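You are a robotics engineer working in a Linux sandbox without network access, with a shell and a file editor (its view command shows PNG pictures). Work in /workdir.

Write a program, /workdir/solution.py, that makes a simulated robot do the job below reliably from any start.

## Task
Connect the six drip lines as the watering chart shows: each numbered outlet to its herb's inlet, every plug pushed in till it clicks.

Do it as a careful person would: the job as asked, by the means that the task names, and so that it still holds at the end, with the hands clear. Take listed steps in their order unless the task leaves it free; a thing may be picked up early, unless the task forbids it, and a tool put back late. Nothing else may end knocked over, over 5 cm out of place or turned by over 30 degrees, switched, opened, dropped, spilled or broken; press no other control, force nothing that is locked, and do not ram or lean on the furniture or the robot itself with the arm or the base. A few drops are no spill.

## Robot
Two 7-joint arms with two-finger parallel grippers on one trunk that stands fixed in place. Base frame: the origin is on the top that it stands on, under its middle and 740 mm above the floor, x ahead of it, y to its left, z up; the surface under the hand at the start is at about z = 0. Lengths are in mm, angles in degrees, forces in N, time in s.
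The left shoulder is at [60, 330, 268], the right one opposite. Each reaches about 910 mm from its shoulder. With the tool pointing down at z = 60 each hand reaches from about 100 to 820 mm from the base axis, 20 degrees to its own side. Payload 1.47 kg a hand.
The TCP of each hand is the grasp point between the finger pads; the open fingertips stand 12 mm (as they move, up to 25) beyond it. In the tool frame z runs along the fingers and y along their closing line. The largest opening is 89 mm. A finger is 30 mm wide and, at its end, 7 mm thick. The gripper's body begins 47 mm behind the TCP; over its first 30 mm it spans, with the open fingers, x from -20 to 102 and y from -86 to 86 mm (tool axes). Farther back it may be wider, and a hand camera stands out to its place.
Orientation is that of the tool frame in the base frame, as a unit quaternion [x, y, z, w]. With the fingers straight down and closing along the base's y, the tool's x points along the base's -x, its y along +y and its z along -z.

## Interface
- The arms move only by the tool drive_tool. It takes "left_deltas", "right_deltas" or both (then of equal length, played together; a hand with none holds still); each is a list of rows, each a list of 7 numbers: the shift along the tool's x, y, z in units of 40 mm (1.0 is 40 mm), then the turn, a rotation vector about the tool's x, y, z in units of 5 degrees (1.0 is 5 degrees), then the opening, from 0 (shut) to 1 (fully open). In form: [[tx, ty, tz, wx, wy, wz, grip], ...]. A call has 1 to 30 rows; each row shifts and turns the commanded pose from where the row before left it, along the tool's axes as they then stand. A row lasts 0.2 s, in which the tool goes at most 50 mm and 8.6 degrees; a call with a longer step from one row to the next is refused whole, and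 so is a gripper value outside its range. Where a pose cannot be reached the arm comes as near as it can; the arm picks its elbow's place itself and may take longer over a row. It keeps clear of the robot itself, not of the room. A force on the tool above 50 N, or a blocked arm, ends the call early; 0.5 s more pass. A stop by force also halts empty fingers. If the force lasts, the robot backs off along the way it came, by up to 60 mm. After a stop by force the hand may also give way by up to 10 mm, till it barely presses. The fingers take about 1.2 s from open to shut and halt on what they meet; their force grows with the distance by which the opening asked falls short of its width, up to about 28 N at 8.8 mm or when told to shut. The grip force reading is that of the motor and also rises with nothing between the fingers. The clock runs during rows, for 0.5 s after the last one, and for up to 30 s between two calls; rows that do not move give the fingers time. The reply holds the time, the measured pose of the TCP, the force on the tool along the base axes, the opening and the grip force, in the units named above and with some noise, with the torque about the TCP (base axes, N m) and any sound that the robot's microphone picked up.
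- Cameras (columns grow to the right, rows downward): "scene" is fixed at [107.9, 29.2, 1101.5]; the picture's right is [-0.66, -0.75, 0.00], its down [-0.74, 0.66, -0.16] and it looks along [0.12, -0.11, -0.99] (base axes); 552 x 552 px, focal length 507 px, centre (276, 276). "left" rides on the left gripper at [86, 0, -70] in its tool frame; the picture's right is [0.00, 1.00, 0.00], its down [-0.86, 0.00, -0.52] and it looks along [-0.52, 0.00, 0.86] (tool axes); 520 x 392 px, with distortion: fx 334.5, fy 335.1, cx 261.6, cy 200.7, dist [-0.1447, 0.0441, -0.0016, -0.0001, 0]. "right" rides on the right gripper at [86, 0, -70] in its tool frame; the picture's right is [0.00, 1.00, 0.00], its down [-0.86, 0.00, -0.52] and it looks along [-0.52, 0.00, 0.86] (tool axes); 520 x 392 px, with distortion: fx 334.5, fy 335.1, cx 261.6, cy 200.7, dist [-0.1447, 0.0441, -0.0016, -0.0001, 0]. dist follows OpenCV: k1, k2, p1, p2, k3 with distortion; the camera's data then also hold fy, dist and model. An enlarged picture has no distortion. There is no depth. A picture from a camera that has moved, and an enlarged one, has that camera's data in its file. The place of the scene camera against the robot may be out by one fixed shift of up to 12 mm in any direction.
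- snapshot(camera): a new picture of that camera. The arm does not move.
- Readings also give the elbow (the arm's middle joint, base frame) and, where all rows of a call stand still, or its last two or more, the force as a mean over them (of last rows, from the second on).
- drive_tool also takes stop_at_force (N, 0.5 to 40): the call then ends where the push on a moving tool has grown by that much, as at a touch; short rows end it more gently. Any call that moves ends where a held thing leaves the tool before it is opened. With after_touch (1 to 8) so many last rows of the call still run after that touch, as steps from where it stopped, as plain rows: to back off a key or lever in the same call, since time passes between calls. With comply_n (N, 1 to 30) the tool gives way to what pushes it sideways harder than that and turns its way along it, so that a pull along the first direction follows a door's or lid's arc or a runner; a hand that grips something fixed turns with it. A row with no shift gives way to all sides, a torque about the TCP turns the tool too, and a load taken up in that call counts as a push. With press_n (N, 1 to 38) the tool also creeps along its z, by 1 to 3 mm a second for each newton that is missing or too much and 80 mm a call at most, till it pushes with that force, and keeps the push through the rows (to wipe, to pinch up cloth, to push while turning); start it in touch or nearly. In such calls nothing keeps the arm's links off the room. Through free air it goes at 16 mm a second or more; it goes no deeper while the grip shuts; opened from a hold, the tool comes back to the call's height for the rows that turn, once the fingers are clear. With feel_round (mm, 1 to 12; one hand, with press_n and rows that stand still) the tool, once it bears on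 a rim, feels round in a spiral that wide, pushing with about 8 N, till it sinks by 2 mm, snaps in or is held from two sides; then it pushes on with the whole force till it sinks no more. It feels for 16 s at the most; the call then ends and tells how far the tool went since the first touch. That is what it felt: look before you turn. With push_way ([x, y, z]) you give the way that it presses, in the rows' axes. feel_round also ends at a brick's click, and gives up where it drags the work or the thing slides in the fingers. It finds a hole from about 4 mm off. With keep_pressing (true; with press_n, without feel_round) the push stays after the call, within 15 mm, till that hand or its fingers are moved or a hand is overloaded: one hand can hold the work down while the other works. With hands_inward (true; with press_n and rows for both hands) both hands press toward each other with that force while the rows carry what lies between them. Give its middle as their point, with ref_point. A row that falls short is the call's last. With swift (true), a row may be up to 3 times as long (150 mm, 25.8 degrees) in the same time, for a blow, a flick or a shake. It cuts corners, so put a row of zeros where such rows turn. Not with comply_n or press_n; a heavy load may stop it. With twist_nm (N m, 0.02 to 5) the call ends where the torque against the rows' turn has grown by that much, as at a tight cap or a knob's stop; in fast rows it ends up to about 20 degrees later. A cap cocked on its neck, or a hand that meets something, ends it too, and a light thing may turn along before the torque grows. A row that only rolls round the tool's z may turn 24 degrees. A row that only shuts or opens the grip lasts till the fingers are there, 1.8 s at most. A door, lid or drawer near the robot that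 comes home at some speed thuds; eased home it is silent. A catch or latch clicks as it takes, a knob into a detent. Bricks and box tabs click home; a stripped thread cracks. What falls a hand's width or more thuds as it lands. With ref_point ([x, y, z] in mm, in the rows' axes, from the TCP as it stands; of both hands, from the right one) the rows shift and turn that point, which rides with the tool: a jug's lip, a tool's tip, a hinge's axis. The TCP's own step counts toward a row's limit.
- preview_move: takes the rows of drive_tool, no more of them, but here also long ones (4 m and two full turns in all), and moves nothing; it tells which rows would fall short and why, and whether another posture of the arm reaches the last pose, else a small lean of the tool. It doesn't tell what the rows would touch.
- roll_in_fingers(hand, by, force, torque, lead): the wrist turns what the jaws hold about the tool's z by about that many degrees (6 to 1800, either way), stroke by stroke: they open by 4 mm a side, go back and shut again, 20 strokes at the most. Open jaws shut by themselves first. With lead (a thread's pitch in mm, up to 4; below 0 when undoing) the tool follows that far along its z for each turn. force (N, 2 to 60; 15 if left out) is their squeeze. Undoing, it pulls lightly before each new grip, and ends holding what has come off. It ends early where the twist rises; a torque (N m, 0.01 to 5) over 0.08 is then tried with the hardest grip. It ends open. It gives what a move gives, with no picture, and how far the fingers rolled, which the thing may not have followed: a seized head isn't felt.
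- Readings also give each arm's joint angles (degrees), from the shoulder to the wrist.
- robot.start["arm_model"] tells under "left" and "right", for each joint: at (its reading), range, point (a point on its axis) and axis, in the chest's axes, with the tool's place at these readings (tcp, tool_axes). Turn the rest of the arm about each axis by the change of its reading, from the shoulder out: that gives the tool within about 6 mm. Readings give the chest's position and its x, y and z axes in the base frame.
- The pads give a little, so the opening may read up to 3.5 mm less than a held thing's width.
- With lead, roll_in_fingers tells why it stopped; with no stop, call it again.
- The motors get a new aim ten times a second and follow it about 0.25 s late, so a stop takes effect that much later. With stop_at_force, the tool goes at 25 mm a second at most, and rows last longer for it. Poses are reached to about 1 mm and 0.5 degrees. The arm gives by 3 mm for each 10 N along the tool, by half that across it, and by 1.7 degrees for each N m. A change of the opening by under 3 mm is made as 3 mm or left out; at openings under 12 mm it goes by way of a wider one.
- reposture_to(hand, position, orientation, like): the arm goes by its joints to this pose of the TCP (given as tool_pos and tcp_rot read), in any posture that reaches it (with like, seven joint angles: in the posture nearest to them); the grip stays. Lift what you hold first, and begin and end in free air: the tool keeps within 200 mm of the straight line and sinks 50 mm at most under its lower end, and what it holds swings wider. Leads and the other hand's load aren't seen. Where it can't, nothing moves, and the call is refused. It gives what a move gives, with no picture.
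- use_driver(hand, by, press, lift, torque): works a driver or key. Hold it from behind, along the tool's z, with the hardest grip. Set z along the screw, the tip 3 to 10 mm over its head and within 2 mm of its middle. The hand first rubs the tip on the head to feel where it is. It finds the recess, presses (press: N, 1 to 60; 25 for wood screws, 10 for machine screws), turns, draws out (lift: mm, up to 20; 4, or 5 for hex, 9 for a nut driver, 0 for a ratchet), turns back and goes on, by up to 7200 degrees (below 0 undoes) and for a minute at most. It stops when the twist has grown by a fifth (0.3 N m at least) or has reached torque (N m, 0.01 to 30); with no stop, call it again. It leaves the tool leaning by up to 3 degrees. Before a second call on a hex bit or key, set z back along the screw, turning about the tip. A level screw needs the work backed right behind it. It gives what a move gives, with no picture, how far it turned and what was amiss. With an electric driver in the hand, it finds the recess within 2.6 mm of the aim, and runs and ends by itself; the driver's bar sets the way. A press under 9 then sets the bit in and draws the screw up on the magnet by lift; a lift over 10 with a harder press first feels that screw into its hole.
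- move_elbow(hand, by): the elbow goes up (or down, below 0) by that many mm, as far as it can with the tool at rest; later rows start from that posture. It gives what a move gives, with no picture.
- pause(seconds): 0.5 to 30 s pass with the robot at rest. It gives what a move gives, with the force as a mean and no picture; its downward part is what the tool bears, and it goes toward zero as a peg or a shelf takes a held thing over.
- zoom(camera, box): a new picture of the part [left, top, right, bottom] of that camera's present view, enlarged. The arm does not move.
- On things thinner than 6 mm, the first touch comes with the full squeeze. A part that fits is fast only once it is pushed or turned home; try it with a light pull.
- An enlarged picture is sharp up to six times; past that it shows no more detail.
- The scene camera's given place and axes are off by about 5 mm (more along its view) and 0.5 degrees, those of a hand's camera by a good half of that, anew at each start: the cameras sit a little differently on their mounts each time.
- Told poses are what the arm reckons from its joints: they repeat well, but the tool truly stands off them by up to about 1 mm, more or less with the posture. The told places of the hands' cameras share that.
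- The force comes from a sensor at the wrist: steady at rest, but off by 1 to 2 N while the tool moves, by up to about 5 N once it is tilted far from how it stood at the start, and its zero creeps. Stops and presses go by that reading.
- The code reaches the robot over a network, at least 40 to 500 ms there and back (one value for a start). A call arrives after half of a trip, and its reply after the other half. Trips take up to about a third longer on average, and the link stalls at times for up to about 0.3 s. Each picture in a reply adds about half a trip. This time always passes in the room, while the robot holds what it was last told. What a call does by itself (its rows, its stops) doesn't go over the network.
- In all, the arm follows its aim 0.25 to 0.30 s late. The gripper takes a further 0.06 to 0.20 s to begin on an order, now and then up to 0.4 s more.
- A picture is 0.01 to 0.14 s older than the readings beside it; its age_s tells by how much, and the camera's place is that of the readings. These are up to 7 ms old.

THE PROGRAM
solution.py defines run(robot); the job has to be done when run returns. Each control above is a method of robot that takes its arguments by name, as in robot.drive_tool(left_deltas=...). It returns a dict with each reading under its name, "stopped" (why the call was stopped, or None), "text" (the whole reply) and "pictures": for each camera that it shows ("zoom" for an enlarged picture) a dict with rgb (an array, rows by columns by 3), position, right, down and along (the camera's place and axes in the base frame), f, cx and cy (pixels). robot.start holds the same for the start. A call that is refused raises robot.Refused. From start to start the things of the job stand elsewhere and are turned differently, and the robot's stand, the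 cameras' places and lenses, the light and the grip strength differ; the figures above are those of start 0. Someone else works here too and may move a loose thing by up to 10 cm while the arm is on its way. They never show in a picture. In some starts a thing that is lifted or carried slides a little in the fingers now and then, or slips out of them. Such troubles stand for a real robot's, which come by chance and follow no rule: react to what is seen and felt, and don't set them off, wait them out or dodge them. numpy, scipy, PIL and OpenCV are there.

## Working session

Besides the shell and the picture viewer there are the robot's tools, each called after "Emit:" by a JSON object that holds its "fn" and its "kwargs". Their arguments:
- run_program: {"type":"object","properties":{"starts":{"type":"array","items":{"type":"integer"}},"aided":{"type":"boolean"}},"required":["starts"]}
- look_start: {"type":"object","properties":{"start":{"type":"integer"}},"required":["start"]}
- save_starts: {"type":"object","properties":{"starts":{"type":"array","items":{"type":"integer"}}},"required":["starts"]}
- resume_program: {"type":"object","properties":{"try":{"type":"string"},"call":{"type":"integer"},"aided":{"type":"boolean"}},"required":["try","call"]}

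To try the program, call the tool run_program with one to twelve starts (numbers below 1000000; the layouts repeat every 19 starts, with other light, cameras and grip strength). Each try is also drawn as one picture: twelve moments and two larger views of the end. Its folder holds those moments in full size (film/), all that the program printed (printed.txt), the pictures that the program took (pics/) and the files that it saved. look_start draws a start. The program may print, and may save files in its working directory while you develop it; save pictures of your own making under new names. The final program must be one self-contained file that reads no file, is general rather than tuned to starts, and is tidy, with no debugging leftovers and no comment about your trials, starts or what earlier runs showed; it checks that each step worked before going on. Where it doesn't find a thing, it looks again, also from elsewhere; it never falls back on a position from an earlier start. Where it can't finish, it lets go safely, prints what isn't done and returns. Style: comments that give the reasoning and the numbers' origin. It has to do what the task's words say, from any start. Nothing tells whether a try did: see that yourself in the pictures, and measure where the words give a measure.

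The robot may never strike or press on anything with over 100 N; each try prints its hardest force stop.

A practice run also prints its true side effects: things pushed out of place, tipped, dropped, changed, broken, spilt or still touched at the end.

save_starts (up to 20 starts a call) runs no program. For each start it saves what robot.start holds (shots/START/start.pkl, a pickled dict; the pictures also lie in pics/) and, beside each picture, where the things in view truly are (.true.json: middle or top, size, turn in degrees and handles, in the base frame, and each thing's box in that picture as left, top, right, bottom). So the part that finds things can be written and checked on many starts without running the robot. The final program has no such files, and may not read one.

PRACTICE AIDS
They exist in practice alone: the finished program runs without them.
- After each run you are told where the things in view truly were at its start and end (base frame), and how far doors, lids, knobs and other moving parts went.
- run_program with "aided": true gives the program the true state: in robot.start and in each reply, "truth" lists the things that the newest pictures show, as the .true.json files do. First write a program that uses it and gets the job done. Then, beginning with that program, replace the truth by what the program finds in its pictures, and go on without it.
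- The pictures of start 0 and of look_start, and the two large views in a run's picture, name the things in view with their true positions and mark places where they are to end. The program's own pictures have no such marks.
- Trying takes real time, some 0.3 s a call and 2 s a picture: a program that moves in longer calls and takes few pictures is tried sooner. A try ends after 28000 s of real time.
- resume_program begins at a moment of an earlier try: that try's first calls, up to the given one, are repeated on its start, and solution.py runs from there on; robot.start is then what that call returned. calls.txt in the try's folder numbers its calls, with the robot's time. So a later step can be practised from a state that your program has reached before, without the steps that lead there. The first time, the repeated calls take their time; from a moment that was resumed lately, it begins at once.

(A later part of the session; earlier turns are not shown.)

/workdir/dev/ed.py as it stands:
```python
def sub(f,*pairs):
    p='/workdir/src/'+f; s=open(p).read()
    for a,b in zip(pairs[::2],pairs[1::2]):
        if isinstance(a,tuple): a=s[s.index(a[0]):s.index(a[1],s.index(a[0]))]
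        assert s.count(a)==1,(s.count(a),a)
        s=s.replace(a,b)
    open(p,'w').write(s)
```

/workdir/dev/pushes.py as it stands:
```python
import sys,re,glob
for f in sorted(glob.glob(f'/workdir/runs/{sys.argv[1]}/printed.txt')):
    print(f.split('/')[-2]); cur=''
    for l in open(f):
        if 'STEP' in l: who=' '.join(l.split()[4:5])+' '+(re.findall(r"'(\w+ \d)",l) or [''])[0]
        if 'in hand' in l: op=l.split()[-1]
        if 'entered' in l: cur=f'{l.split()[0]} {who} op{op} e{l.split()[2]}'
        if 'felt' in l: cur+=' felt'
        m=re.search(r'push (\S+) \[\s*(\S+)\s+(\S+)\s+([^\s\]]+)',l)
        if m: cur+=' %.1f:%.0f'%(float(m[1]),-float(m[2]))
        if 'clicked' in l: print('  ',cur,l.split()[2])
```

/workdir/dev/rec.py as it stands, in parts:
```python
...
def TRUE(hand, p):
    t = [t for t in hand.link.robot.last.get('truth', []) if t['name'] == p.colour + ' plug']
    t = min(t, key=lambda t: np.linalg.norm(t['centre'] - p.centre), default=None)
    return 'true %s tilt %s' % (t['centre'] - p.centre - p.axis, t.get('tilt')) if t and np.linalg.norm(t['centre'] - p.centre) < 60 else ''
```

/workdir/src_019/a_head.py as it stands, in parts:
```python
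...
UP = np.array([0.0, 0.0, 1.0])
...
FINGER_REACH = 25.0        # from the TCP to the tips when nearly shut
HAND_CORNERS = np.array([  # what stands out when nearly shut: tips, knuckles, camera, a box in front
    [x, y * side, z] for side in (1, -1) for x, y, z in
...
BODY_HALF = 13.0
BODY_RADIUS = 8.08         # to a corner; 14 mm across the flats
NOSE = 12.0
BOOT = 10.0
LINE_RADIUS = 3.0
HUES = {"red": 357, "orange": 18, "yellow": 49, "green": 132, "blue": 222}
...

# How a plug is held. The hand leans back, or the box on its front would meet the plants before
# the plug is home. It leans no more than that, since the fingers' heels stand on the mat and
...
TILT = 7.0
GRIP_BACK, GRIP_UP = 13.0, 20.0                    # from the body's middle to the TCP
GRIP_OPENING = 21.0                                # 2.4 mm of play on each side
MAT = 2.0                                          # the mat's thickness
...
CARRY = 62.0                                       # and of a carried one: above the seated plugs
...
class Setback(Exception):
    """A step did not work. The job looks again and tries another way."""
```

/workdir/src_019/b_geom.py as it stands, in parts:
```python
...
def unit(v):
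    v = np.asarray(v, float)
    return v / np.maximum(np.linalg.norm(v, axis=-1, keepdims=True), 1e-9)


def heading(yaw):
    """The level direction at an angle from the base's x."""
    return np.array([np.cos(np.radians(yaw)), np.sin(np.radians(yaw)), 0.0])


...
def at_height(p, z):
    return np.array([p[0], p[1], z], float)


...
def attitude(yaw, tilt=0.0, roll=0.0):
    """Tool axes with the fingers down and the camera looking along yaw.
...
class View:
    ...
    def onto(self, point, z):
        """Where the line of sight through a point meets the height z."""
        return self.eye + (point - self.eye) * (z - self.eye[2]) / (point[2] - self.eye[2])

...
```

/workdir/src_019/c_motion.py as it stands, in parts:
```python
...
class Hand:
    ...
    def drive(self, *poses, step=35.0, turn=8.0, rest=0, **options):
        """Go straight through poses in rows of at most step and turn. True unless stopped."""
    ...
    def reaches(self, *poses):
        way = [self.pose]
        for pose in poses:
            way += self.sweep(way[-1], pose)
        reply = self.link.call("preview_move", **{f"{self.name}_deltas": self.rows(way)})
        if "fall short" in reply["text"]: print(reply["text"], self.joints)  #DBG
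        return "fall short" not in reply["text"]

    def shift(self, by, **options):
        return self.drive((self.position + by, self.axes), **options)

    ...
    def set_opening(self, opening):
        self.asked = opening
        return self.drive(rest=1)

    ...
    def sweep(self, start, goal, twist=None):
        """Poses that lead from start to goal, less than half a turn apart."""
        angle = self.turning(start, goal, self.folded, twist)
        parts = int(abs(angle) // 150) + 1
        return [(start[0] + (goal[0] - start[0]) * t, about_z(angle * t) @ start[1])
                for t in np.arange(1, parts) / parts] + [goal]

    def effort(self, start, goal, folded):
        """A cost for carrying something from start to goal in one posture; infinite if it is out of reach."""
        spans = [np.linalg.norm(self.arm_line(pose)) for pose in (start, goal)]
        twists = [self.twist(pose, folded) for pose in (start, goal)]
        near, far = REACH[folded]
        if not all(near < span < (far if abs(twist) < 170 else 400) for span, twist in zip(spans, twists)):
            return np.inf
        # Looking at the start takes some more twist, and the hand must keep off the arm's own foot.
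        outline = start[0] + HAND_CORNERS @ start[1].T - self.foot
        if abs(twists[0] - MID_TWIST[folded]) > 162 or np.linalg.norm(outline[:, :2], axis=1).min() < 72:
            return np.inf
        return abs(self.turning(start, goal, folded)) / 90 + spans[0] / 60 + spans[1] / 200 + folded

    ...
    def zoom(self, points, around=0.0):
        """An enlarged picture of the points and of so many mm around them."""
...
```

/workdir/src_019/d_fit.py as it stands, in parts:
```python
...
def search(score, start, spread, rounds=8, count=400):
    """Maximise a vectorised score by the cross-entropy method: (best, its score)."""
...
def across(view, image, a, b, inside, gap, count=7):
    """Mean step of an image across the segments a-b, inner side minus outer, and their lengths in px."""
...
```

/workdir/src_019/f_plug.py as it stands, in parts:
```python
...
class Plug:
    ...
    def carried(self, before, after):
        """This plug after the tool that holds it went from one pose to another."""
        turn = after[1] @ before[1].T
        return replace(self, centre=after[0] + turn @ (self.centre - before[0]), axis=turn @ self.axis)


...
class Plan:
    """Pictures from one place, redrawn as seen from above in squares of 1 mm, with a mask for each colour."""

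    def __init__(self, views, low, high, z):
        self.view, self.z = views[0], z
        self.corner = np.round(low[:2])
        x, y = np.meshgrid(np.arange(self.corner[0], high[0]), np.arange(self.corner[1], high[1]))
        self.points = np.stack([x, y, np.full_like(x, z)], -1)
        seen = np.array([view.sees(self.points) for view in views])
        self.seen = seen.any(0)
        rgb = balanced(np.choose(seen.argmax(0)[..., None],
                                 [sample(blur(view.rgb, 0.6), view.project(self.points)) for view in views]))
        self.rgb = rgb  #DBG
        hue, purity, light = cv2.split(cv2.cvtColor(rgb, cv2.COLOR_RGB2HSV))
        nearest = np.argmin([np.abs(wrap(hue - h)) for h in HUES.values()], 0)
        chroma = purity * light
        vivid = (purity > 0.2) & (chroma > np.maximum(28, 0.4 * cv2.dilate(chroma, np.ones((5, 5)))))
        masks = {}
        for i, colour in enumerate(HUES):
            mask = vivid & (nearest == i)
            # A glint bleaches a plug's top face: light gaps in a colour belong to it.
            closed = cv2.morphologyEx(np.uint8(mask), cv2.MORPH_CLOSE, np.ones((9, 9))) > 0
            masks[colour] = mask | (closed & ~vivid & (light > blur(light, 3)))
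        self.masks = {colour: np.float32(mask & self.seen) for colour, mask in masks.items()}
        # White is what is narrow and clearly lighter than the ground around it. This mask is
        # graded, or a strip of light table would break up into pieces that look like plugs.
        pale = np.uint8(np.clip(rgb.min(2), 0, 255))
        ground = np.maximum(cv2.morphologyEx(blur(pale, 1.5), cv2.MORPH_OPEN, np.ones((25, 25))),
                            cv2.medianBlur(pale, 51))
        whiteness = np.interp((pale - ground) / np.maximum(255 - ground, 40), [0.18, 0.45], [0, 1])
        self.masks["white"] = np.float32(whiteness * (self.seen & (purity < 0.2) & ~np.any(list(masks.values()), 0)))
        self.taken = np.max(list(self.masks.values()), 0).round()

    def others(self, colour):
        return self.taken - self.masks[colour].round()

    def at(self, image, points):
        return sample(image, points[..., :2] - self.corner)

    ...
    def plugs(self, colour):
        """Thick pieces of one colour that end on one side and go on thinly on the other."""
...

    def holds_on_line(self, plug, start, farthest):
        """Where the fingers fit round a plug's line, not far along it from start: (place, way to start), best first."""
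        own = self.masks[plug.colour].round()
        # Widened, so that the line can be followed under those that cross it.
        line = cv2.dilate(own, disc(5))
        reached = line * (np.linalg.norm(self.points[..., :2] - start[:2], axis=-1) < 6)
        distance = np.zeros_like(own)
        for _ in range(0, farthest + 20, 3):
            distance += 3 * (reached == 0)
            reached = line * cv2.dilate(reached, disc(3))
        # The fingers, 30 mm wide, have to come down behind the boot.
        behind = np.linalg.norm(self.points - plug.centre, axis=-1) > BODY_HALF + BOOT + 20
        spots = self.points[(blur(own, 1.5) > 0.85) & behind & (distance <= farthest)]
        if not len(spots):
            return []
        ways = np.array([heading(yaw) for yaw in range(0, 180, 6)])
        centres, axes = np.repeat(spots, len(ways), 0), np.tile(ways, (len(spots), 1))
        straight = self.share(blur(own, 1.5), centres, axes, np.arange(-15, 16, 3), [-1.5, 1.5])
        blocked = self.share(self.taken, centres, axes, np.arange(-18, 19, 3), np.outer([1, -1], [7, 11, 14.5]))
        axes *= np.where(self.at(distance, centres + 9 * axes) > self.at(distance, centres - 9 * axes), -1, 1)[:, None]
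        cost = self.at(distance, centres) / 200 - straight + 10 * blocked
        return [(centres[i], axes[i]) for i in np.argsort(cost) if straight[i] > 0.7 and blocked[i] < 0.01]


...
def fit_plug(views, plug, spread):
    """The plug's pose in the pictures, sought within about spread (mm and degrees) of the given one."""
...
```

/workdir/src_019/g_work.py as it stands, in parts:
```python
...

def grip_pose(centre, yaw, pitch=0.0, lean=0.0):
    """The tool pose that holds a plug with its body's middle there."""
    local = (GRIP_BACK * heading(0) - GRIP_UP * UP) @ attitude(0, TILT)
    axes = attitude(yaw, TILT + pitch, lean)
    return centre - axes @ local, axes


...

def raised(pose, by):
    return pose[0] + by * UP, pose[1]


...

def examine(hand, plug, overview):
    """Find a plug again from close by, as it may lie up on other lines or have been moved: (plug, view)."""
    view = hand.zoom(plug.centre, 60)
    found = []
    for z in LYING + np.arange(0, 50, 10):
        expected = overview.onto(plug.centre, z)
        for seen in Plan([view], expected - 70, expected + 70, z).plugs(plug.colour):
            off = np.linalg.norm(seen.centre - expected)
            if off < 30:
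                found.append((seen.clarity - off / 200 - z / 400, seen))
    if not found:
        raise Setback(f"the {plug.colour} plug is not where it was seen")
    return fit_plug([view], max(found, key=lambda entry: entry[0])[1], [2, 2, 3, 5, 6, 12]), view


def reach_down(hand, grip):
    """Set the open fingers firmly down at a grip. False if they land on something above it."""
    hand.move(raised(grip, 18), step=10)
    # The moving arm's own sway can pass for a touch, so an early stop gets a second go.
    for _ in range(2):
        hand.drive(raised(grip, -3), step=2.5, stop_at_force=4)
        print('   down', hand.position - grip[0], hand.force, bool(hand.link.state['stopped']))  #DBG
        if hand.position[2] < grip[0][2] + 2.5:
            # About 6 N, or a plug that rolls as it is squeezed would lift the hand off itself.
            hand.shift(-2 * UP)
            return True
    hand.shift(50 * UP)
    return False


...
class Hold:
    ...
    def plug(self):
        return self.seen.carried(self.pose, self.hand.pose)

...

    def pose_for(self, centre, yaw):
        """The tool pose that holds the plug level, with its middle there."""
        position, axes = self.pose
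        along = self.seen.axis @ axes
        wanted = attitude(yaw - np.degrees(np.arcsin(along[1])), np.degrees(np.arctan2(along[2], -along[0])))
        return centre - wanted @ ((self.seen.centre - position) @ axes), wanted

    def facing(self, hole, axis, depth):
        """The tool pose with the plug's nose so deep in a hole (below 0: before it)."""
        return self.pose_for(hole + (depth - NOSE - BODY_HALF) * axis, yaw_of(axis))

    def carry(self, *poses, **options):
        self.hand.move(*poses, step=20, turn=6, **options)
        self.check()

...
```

View /workdir/pics/a.png

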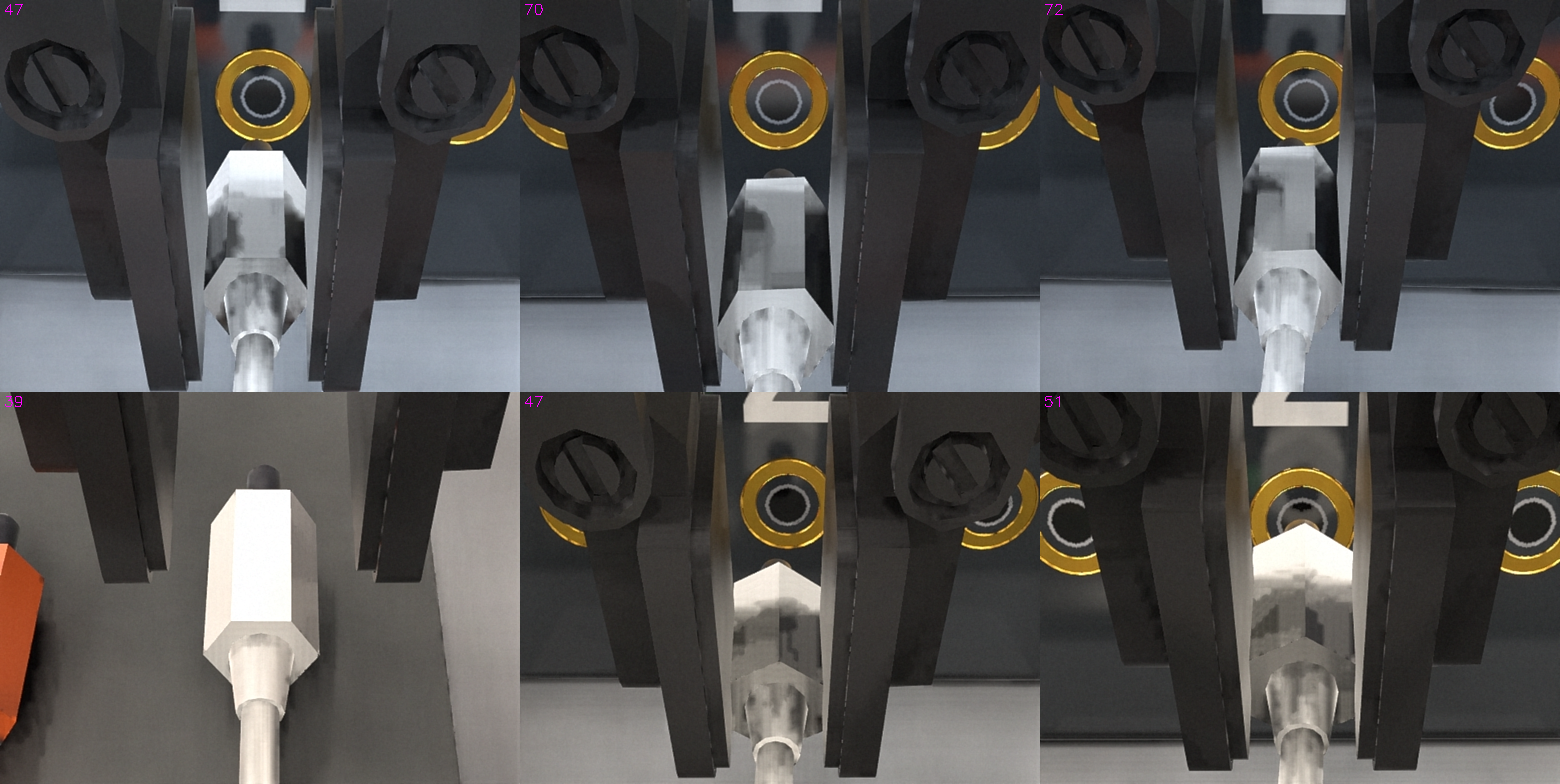

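```bash
cd /workdir && python3 dev/pushes.py '019_start0' | cut -c1-200; cat > dev/clicks.py <<'E'
import sys,re,glob
for f in sorted(glob.glob(f'/workdir/runs/{sys.argv[1]}/printed.txt')):
    out=[];m=0
    for l in open(f):
        if 'entered' in l: m=0
        k=re.search(r'push (\S+) \[\s*(\S+)',l)
        if k: m=max(m,-float(k[2]))
        if 'clicked' in l: out.append('%.0f%s'%(m,'' if 'True' in l else 'x'))
    print(f.split('/')[-2],' '.join(out))
E
python3 dev/clicks.py '01[79]*'; awk -F'[][]' '$2>=38 && $2<=59' runs/019_start0/printed.txt | grep -v loose | cut -c1-150
```

```text
019_start0
   [49] white outlet 2 op16.1 e3.4 3.4:3 4.6:6 6.3:6 7.7:8 7.9:11 8.5:13 9.2:16 9.7:19 9.9:22 10.0:25 11.5:26 12.4:28 14.5:28 16.2:29 18.1:29 20.2:28 False
   [96] orange outlet 5 op90 e3.6 3.6:3 5.7:3 7.1:6 8.1:8 10.2:9 12.3:9 True
   [126] white outlet 2 op15.1 e4.5 4.5:1 5.5:3 6.9:5 7.6:7 9.9:7 10.3:10 10.9:14 11.3:16 12.0:19 14.8:16 True
   [159] green outlet 4 op90 e3.9 3.9:3 6.0:4 7.3:4 7.7:7 8.8:10 9.2:11 12.2:11 13.6:12 True
   [189] yellow outlet 3 op90 e2.9 2.9:4 4.2:7 4.6:10 7.2:12 7.6:15 8.4:20 8.7:22 12.7:18 True
   [220] red outlet 1 op90 e3.9 3.9:2 5.3:3 6.9:7 8.5:8 9.3:12 10.2:16 10.9:19 14.1:17 True
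   [253] blue outlet 6 op86 e3.8 3.8:3 4.2:4 4.0:8 4.0:10 False
   [262] blue outlet 6 op90 e5.7 5.7:0 7.3:2 7.3:5 7.3:7 7.2:11 7.3:14 7.2:17 7.1:18 7.2:22 9.1:20 16.3:16 16.3:19 16.4:22 16.4:26 16.5:28 16.6:30 16.8:32 17.8:33 True
   [306] orange inlet 3 op89 e4.0 4.0:3 4.9:6 5.5:9 7.6:9 8.6:13 9.1:17 9.7:20 10.1:22 14.0:18 True
   [374] white inlet 4 op14.4 e4.1 4.1:2 5.5:5 7.7:6 8.4:9 9.1:12 10.2:16 10.6:18 11.1:28 11.2:25 11.2:31 12.3:33 16.7:29 True
   [416] blue inlet 5 op90 e4.7 4.7:2 5.8:5 7.6:5 10.2:7 11.3:9 13.4:9 15.8:10 True
   [466] red inlet 2 op91 e3.8 3.8:2 5.4:5 7.5:5 8.0:9 9.1:11 9.7:16 10.2:19 12.8:17 True
   [516] yellow inlet 1 op90 e4.2 4.2:1 4.8:4 7.4:4 9.2:6 9.9:9 11.7:11 14.4:11 True
   [592] green inlet 6 op91 e3.9 3.9:3 6.5:3 7.3:7 8.6:10 11.5:10 True
017_start0 10 11 22 18 18 10 9 30 10 18 12
017_start1 12x 35x 10 18 10 11 11 11 14 10 9 14 11 18
017_start2 21 15 11 14 12 12 16 34 11 19 16
017_start4 11 10 20 18 22 10 14 20 15 18 13
017_start6 12 19 12 11 21 20 17 15 16 22 21 12
017_start8 12 14 13 15 11x 32 11x 10x 13 11 21 13 22 16
019_start0 29x 9 19 12 22 19 10x 33 22 33 10 19 11 10
019_start10 19 13x 12x 23 15 20 12 13 13 12x 13 9 10 16
019_start11 14 14 21 10 14 18 9 18 10 15 10
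019_start12 19 22 22 12x 17 17 21 16 14 11 20 13x 16
019_start16 12 14 13 18 10 19 9 12
019_start2 20 17 12 13 14x 17 10 13x 15 13 10 21 13 22
019_start3 16 19 14 22 16 11x 12 17 11 11x 17x 19 16 18x 14x 13x 14x 14x 11x 12x 14x 12x 12x 14x 14x 10x
019_start4 11 11 22 18 10 15 20 27 16 20 16 13
019_start5 16 15 10 14 17 18 13 20 16 12 14
019_start7 13 12 14 11 18 14 10 16x 27 17 25 11
019_start8 15 11 14 15 11 11 10 14 14 14 18 15
019_start9 13x 12x 19 15 12 20
[39] pick [345.5 192.9   9.1] yaw 90.8 pitch 0.2 roll 0.1 clarity 3.61 lean 0 [ 18.   -7.2  12.6 155.6  -7.4  35.  -52.7] 
[41]    down [ 0.2 -0.4 -0.1] [-0.6 -0.1  1. ] True
[43] shut 16.1 [-1.8  1.1  6.4] 28.8 None
[47] in hand [-0.2 -0.4  0.5] tip [-0.2  0.2 -1.2] yaw 1.2 pitch -3.9 roll -4.9 clarity 2.72 opening 16.1 
[47] ring [-1.8 -0.1  2. ] clarity 2.44 [  30.7   27.4   25.3  113.9  -26.8   39.7 -106. ]
[49] entered 3.4 [ 3.4 -0.  -1. ] [-3.1  0.3 -1.3] False
[49]    push 3.4 [-2.9  0.2 -1.1] [0.3 0.  0.3] [ 3.4 -0.  -1. ]
[50]    push 4.6 [-5.7  0.2 -0.8] [-0.3  0.2  0.1] [ 4.6 -0.1 -1.5]
[51]    push 6.3 [-6.   0.5 -0.4] [-0.3  0.2  0.1] [ 6.3  0.1 -1.8]
[52]    push 7.7 [-8.   1.4 -0.7] [ 0.3  0.1 -0.1] [ 7.7 -0.1 -1.9]
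[53]    push 7.9 [-11.4   2.5   1.9] [-0.  -0.1 -0.2] [ 7.9 -0.2 -2. ]
[54]    push 8.5 [-13.3   2.    1.1] [0.1 0.3 0.2] [ 8.5  0.1 -1.7]
[55]    push 9.2 [-16.2   1.2   1. ] [-0.2 -0.2  0.4] [ 9.2  0.1 -1.6]
[56]    push 9.7 [-18.6   2.7   2.3] [-0.4  0.5 -0. ] [ 9.7 -0.  -2.1]
[57]    push 9.9 [-22.2   3.7   2.8] [0.  0.3 0.3] [ 9.9 -0.  -2. ]
[58]    push 10.0 [-25.2   3.5   3.4] [0.3 0.4 0.1] [10.  -0.  -2.1]
[59]    push 11.5 [-26.5   2.    1.4] [ 0.3 -0.1  0.3] [11.5 -0.1 -1.8]
```

```bash
cd /workdir && python3 - <<'E'
import re,glob,numpy as np
np.set_printoptions(precision=1,suppress=True)
V=lambda s:np.array([float(v) for v in s.split()])
rows=[]
for f in sorted(glob.glob('/workdir/runs/019_*/printed.txt')):
    first=False
    for l in open(f):
        if '] pick' in l:
            m=re.search(r'true \[([^\]]+)\]',l); t0=V(m[1]) if m else None; lean=re.search(r'lean (\S+)',l)[1]
        if '] shut' in l: op=float(l.split()[2]); first=True
        if 'in hand' in l and first:
            first=False
            m=re.search(r'in hand \[([^\]]+)\].*pitch (\S+).*opening (\S+) true \[([^\]]+)\] tilt (\S+)',l)
            if m and t0 is not None:
                move=V(m[1])+V(m[4]); rows.append((float(m[3])-op,*move,float(m[5])-90,*V(m[4])))
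                if abs(float(m[3])-op)>0.7 or np.abs(move).max()>3 or lean!='0': print(f.split('/')[-2],l.split()[0],'lean',lean,op,m[3],'true move',move,'pitch',float(m[5])-90,'est',V(m[1]),m[2])
r=np.array(rows); print(len(r),np.median(r,0),r.std(0))
E
```

```text
019_start2 [501] lean -3 16.0 16.0 true move [ 0.2 -0.5 -0.6] pitch 0.0 est [-0.9 -0.4 -0.2] -1.3
019_start2 [546] lean 0 15.6 16.0 true move [-3.4  0.3 -1.4] pitch 2.0 est [-3.2  0.5 -0.9] 2.4
019_start9 [183] lean 0 16.0 16.0 true move [-1.2  0.7  4.8] pitch 24.0 est [-0.7  0.1 -0.4] 12.7
019_start9 [428] lean 0 15.6 13.6 true move [-2.2 -0.4  3.8] pitch 30.0 est [-4.8  0.2 -0.6] 3.7
120 [ 0.  -0.4 -0.1  0.1  0.  -0.1 -0.3 -0.1] [0.2 0.9 0.6 0.9 3.8 1.  0.6 0.9]
```

```bash
cd /workdir && python3 - <<'E'
import re,glob,numpy as np
np.set_printoptions(precision=1,suppress=True,linewidth=200)
V=lambda s:np.array([float(v) for v in s.split()])
rows=[]
for f in sorted(glob.glob('/workdir/runs/019_*/printed.txt')):
    first=False; o=[]
    for l in open(f):
        if '] shut' in l: first=True
        if 'in hand' in l and first:
            first=False
            m=re.search(r'in hand \[([^\]]+)\].*yaw (\S+) pitch (\S+).*opening (\S+) true \[([^\]]+)\] tilt (\S+)',l)
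            if m: rows.append((float(m[3]),float(m[6])-90,float(m[2]))); o.append('%+.0f/%+.0f'%rows[-1][:2])
    print(f.split('/')[-2],' '.join(o))
r=np.array(rows); r=r[abs(r[:,1])<15]; print(r.std(0),(r[:,0]-r[:,1]).std(),np.corrcoef(r[:,0],r[:,1])[0,1])
E
cat dev/lg.py; ls dev
```

```text
019_start0 +0/+0 -0/+0 -0/+0 +0/+0 +6/+2 -1/-1 +0/+0 +1/+1 -0/+0 +0/+1
019_start10 +0/+0 -0/-1 +0/-1 -3/+0 +0/+0 -0/-1 +1/+0 +8/+7 -0/-1 +0/-1 +1/+0
019_start11 +5/+4 +0/+0 +0/+0 +1/+0 +0/+0 +2/+2 +1/+1 +0/+0 -0/+0 -1/+0 +0/+0
019_start12 -3/-1 +0/+0 -1/+0 -0/-1 +0/+0 -0/+0 -0/+0 +0/+0 +0/-1
019_start16 -0/-1 +0/+0 -0/-1 -0/+0 -0/+0 -1/+0 +0/-1 +3/+2
019_start2 -0/-1 +0/+0 -0/+0 -1/+0 -1/+0 +2/+2 +3/+7 -0/+0 -1/-1 +0/+0 +6/+7 -1/+0
019_start3 -1/+0 +0/+0 +0/+0 +0/+0 -0/+1 -0/+0 +0/+0 +0/+1 +0/+0 -6/-5 +0/+0 +0/+0 -1/+1 +2/+2 +0/+0
019_start4 +1/+2 +0/+1 -0/+0 -1/+0 -0/+0 +1/+1 -1/-1 +0/+0 -0/+0 -0/+0
019_start5 -0/+0 -0/-1 +0/-1 +0/+0 -1/-1 -0/-1 -2/-2 +0/+0 -0/+0 -0/-1
019_start7 +0/+0 +0/+1 +0/+0 +0/+0 -0/+0 -0/+0 +1/+0 -0/+0 +0/+0 -7/-8
019_start8 +0/+0 +1/-1 +0/-1 +1/+1 +0/+0 +0/+0 -1/+0 -0/-1 -0/+0 +1/+1
019_start9 +3/+1 +13/+24 -0/-1 +4/+30
[1.7 1.6 0.7] 0.9071486656125063 0.8526533380983173
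import pickle, glob, cv2, numpy as np, sys, os
np.set_printoptions(precision=1, suppress=True, linewidth=200)
for _f in sorted(glob.glob('/workdir/src/*.py')): exec(compile(open(_f).read(),_f,'exec'))
def getlog(run):
    return pickle.load(open(glob.glob(f'/workdir/runs/{run}')[0]+'/log.pkl','rb'))
def pic(entry):
    p=dict(list(entry[2]['pictures'].values())[0]); p['rgb']=cv2.imdecode(p['rgb'],1); return p
def save(name,rgb): cv2.imwrite('/workdir/pics/'+name,np.clip(rgb,0,255).astype(np.uint8)[:,:,::-1])
def grid(ims,cols):
    ims=list(ims)
    while len(ims)%cols: ims.append(ims[0]*0)
    return np.vstack([np.hstack(ims[i:i+cols]) for i in range(0,len(ims),cols)])
def state_before(L,i):
    while 'left_tool_pos' not in L[i][2]: i-=1
    return L[i][2]
def draw_plug(view,plug,im=None,col=(255,0,255),S=1):
    im=cv2.resize(view.rgb,None,fx=S,fy=S,interpolation=cv2.INTER_CUBIC) if im is None else im
    c,n=prism(np.array([[*plug.centre,plug.yaw,plug.pitch,plug.roll]])); uv=(view.project(c[0])+0.5)*S-0.5
    L=lambda a,b: cv2.line(im,tuple(int(round(v)) for v in a),tuple(int(round(v)) for v in b),col,1)
    for k in range(6):
        if n[0,k]@(view.eye-c[0,0,k])>0:
            L(uv[0,k],uv[1,k]); L(uv[0,(k+1)%6],uv[1,(k+1)%6]); L(uv[1,k],uv[1,(k+1)%6])
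        L(uv[0,k],uv[0,(k+1)%6])
    L((view.project(plug.centre+13*plug.axis)+.5)*S-.5,(view.project(plug.tip)+.5)*S-.5)
    return im
def plan_img(P):
    cols=dict(red=(255,0,0),orange=(255,128,0),yellow=(255,255,0),green=(0,200,0),blue=(0,80,255),white=(255,255,255))
    im=sum(P.masks[c][...,None]*np.float32(cols[c]) for c in cols)+40*P.seen[...,None]
    return np.ascontiguousarray(im,np.float32)
def middle(v,z=9):
    d=v.axes@np.r_[(v.size/2-v.centre)/v.focal,1]; return v.eye+d*(z-v.eye[2])/d[2]
base0.py
build.sh
calls.py
clicks.py
ed.py
ex1.py
ex2.py
ex3.py
ex4.py
ex5.py
ex6.py
ex7.py
ex8.py
inhand.py
joints.py
kin.py
lastplans.py
lg.py
lint.py
mont.py
old_motion.py
pics.py
plans.py
pushes.py
rec.py
t_grip.py
u.py
```

```bash
cd /workdir && cat dev/ed.py && python3 - <<'E'
exec(open('/workdir/dev/ed.py').read())
sub('a_head.py',
'''HAND_CORNERS = np.array([''','''HEEL = np.array([14.4, 0.0, FINGER_REACH])         # the tips' corner on the camera's side
HAND_CORNERS = np.array([''',
'BOOT = 10.0\n','BOOT, BOOT_RADIUS = 10.0, 4.5\n',
'''GRIP_BACK, GRIP_UP = 13.0, 20.0                    # from the body's middle to the TCP
''','',
'# How a plug is held. The hand','# How a plug is held. The hand')

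sub('c_motion.py',
'''        # Looking at the start takes some more twist, and the hand must keep off the arm's own foot.
''','''        # The other arm stands in the way from about 200 mm beyond the middle, and round its foot.
        if self.side * start[0][1] < -200 or np.linalg.norm(start[0] - self.foot * [1, -1, 1]) < 220:
            return np.inf
        # Looking at the start takes some more twist, and the hand must keep off the arm's own foot.
''')

sub('f_plug.py',
'''    """Pictures from one place, redrawn as seen from above in squares of 1 mm, with a mask for each colour."""

    def __init__(self, views, low, high, z):''','''    """Pictures from one place, redrawn as seen from above in squares of 1 mm, with a mask for each colour.

    The boxes, from x = front on, are left out: the planters have nearly the orange line's colour.
    """

    def __init__(self, views, low, high, z, front):''',
'''        self.seen = seen.any(0)
''','''        self.seen = seen.any(0) & (x < self.view.onto(front * heading(0), z)[0])
''',
'''    def holds_on_line(''','''    def cover(self, plug, length):
        """How far along a plug and so much line behind it, from the rear, other lines lie across."""
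        back = np.arange(0, length + BODY_HALF + NOSE)
        crossed = self.at(self.others(plug.colour), plug.tip - back[:, None] * plug.axis) > 0.5
        return back[::-1][crossed].max(initial=0)

    def holds_on_line(''')
E
grep -n "covered\|ahead" src/h_job.py
```

```text
def sub(f,*pairs):
    p='/workdir/src/'+f; s=open(p).read()
    for a,b in zip(pairs[::2],pairs[1::2]):
        if isinstance(a,tuple): a=s[s.index(a[0]):s.index(a[1],s.index(a[0]))]
        assert s.count(a)==1,(s.count(a),a)
        s=s.replace(a,b)
    open(p,'w').write(s)
242:        ahead = np.arange(0, min(length, 65) + BODY_HALF + NOSE)
243:        covered = ahead[plan.at(plan.others(plug.colour), plug.tip - ahead[::-1, None] * plug.axis) > 0.5]
245:        drawn, goal = (start - way * (covered.max() + 12 if len(covered) else 0), hand.axes), (start + shift, hand.axes)
```

```bash
cd /workdir && python3 - <<'E'
exec(open('/workdir/dev/ed.py').read())
sub('f_plug.py',
('    def cover(','    def holds_on_line('),
'''    def cover(self, plug, length):
        """How far back from its tip, within that length, a plug is crossed by other lines; 0 if it is not."""
        back = np.arange(1, length)
        return back[self.at(self.others(plug.colour), plug.tip - back[:, None] * plug.axis) > 0.5].max(initial=0)

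''')

sub('g_work.py',
('def grip_pose(','def raised('),
'''@dataclass(frozen=True)
class Grip:
    """A way to take a plug: how far the hand is turned against it, and how far it leans back.

    Only the plain one serves to plug in. The others get a plug away from a box, an arm's foot
    or a neighbour. Turned by a quarter, the fingers stand on the boot and the nose and take
    the body by its ends, so that they need no free ground at all.
    """
    turn: int = 0
    tilt: float = TILT

    @property
    def by_ends(self):
        return self.turn % 180 != 0

    @property
    def widths(self):
        """The least and the most that the body measures between the fingers."""
        return (2 * BODY_HALF, 2 * BODY_HALF) if self.by_ends else (14.0, 2 * BODY_RADIUS)

    def holds(self, hand):
        return self.widths[0] - 1.5 < hand.opening < self.widths[1] + 1.5

    def pose(self, centre, yaw, pitch=0.0, lean=0.0):
        """The tool pose with the body's middle there. From the heels to that middle the tips rise by 3 mm."""
        heel = np.array([-3 / np.tan(np.radians(self.tilt)), 0, BOOT_RADIUS - 3 if self.by_ends else -6.7])
        axes = Rotation.from_euler("ZY", [yaw, -pitch], True).as_matrix() @ attitude(self.turn, self.tilt, lean)
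        return centre - axes @ (HEEL - heel @ attitude(0, self.tilt)), axes


PLAIN = Grip()
GRIPS = [Grip(turn, tilt) for turn in (0, 180, 90, -90) for tilt in (TILT, 16, 25)]


def is_clear(pose, face, plants=23):
    """Whether the hand keeps off the sockets' face, the plugs in it, and the plants so much farther back."""
    x, _, z = (pose[0] + HAND_CORNERS @ pose[1].T - face).T
    # The boxes end 70 mm above the sockets. Only the fingertips fit between seated plugs.
    return bool((x < np.select([z > 70, (z < 20) & (HAND_CORNERS[:, 2] < 0)], [plants, -45], -1)).all())


''',
'def examine(hand, plug, overview):','def examine(hand, plug, overview, front):',
'expected + 70, z).plugs','expected + 70, z, front).plugs',
('def reach_down(','    def pose_for('),
'''def reach_down(hand, pose):
    """Set the open fingers firmly down at a pose, unless they land on something above it."""
    hand.move(raised(pose, 18), step=10, stop_at_force=8)
    # The moving arm's own sway can pass for a touch, so an early stop gets a second go.
    for _ in range(2):
        hand.drive(raised(pose, -3), step=2.5, stop_at_force=4)
        print('   down', hand.position - pose[0], hand.force, bool(hand.link.state['stopped']))  #DBG
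        if hand.position[2] < pose[0][2] + 2.5:
            # About 6 N, or a plug that rolls as it is squeezed would lift the hand off itself.
            hand.shift(-2 * UP)
            return
    raise Setback("the fingers came down on something else")


def pick(hand, grip, plug, above, onward):
    """Take a plug by its body, to go on through those poses. Gives the plug as it was last seen."""
    # Close to an arm's foot the hand has to lean away from it.
    for lean in np.sign(heading(plug.yaw + grip.turn)[1]) * np.array([0, 3, 6]):
        pose = grip.pose(plug.centre, plug.yaw, 0, lean)
        if hand.reaches(pose, raised(pose, CARRY), *onward):
            break
    else:
        raise Setback(f"the {hand.name} arm cannot take the {plug.colour} plug where it has to go")
    # A second, lower view gives the height: the plug may be lying on another line.
    hand.move(raised(pose, 32), stop_at_force=8)
    plug = fit_plug([above, hand.zoom(plug.centre, 28)], plug, [2, 2, 3, 3, 5, 12])
    print('pick', plug.centre, 'yaw %.1f pitch %.1f roll %.1f clarity %.2f lean %d' % (plug.yaw, plug.pitch, plug.roll, plug.clarity, lean), hand.joints, TRUE(hand, plug))  #DBG
    if plug.clarity < 1.6:
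        raise Setback(f"the {plug.colour} plug does not show clearly")
    pitch = np.clip(plug.pitch, -20 if grip == PLAIN else -8, 8)
    reach_down(hand, grip.pose(plug.centre, plug.yaw, pitch, lean))
    hand.set_opening(0)
    print('shut', hand.opening, hand.force, hand.position[2], hand.link.state['stopped'])  #DBG
    if not grip.holds(hand):
        raise Setback(f"the fingers missed the {plug.colour} plug")
    return plug


def lay_down(hand, pose, height):
    """Put a plug down with the tool at that pose, or on the way there if its line holds it back."""
    here, axes = hand.pose
    # The hand rises at a slant, to get out from under what may hang above the plug.
    aloft = at_height(here + 0.3 * (pose[0] - here), max(here[2], pose[0][2] + height)), axes
    hand.drive(raised(hand.pose, 5), aloft, *hand.sweep(aloft, raised(pose, height)), step=10, stop_at_force=5)
    hand.drive((at_height(hand.position, pose[0][2]), hand.axes), step=4, stop_at_force=4)
    print('laid', hand.position - pose[0], hand.opening)  #DBG
    let_go(hand)


def let_go(hand):
    """Open just enough to pass the neighbours, and rise clear."""
    hand.set_opening(max(hand.opening, 2 * BODY_RADIUS) + PLAY if hand.asked < 10 else hand.asked)
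    hand.shift(-50 * hand.axes[:, 2], step=15)


class Hold:
    """A plug in the plain grip."""

    def __init__(self, hand, plug):
        self.hand, self.pose = hand, hand.pose
        position, axes = self.pose
        # Closing, the pads centre the plug and turn it along themselves.
        flatten = np.eye(3) - np.outer(axes[:, 1], axes[:, 1])
        self.seen = replace(plug, centre=position + flatten @ (plug.centre - position),
                            axis=unit(flatten @ plug.axis))

    @property
    def plug(self):
        return self.seen.carried(self.pose, self.hand.pose)

    def check(self):
        if not PLAIN.holds(self.hand):
            raise Setback(f"the {self.seen.colour} plug has slipped out of the fingers")

''',
('    def pose_for(','    def carry('),
'''    def facing(self, socket, depth):
        """The tool pose with the plug level and its nose so deep in a socket (below 0: before it)."""
        position, axes = self.pose
        along, tip = self.seen.axis @ axes, (self.seen.tip - position) @ axes
        yaw, tilt = socket.yaw - np.degrees(np.arcsin(along[1])), np.degrees(np.arctan2(along[2], -along[0]))
        # If need be, the hand leans back a little more; the plug then swivels in the pads as it goes in.
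        for extra in (0, 2, 4):
            wanted = attitude(yaw, tilt + extra)
            if socket.has_room((socket.centre + NOSE * socket.axis - wanted @ tip, wanted)):
                break
        return socket.centre + depth * socket.axis - wanted @ tip, wanted

''')
E
sed -n '/def carry/,$p' src/g_work.py | head -5
```

```text
    def carry(self, *poses, **options):
        self.hand.move(*poses, step=20, turn=6, **options)
        self.check()

    def measure(self, view):
```

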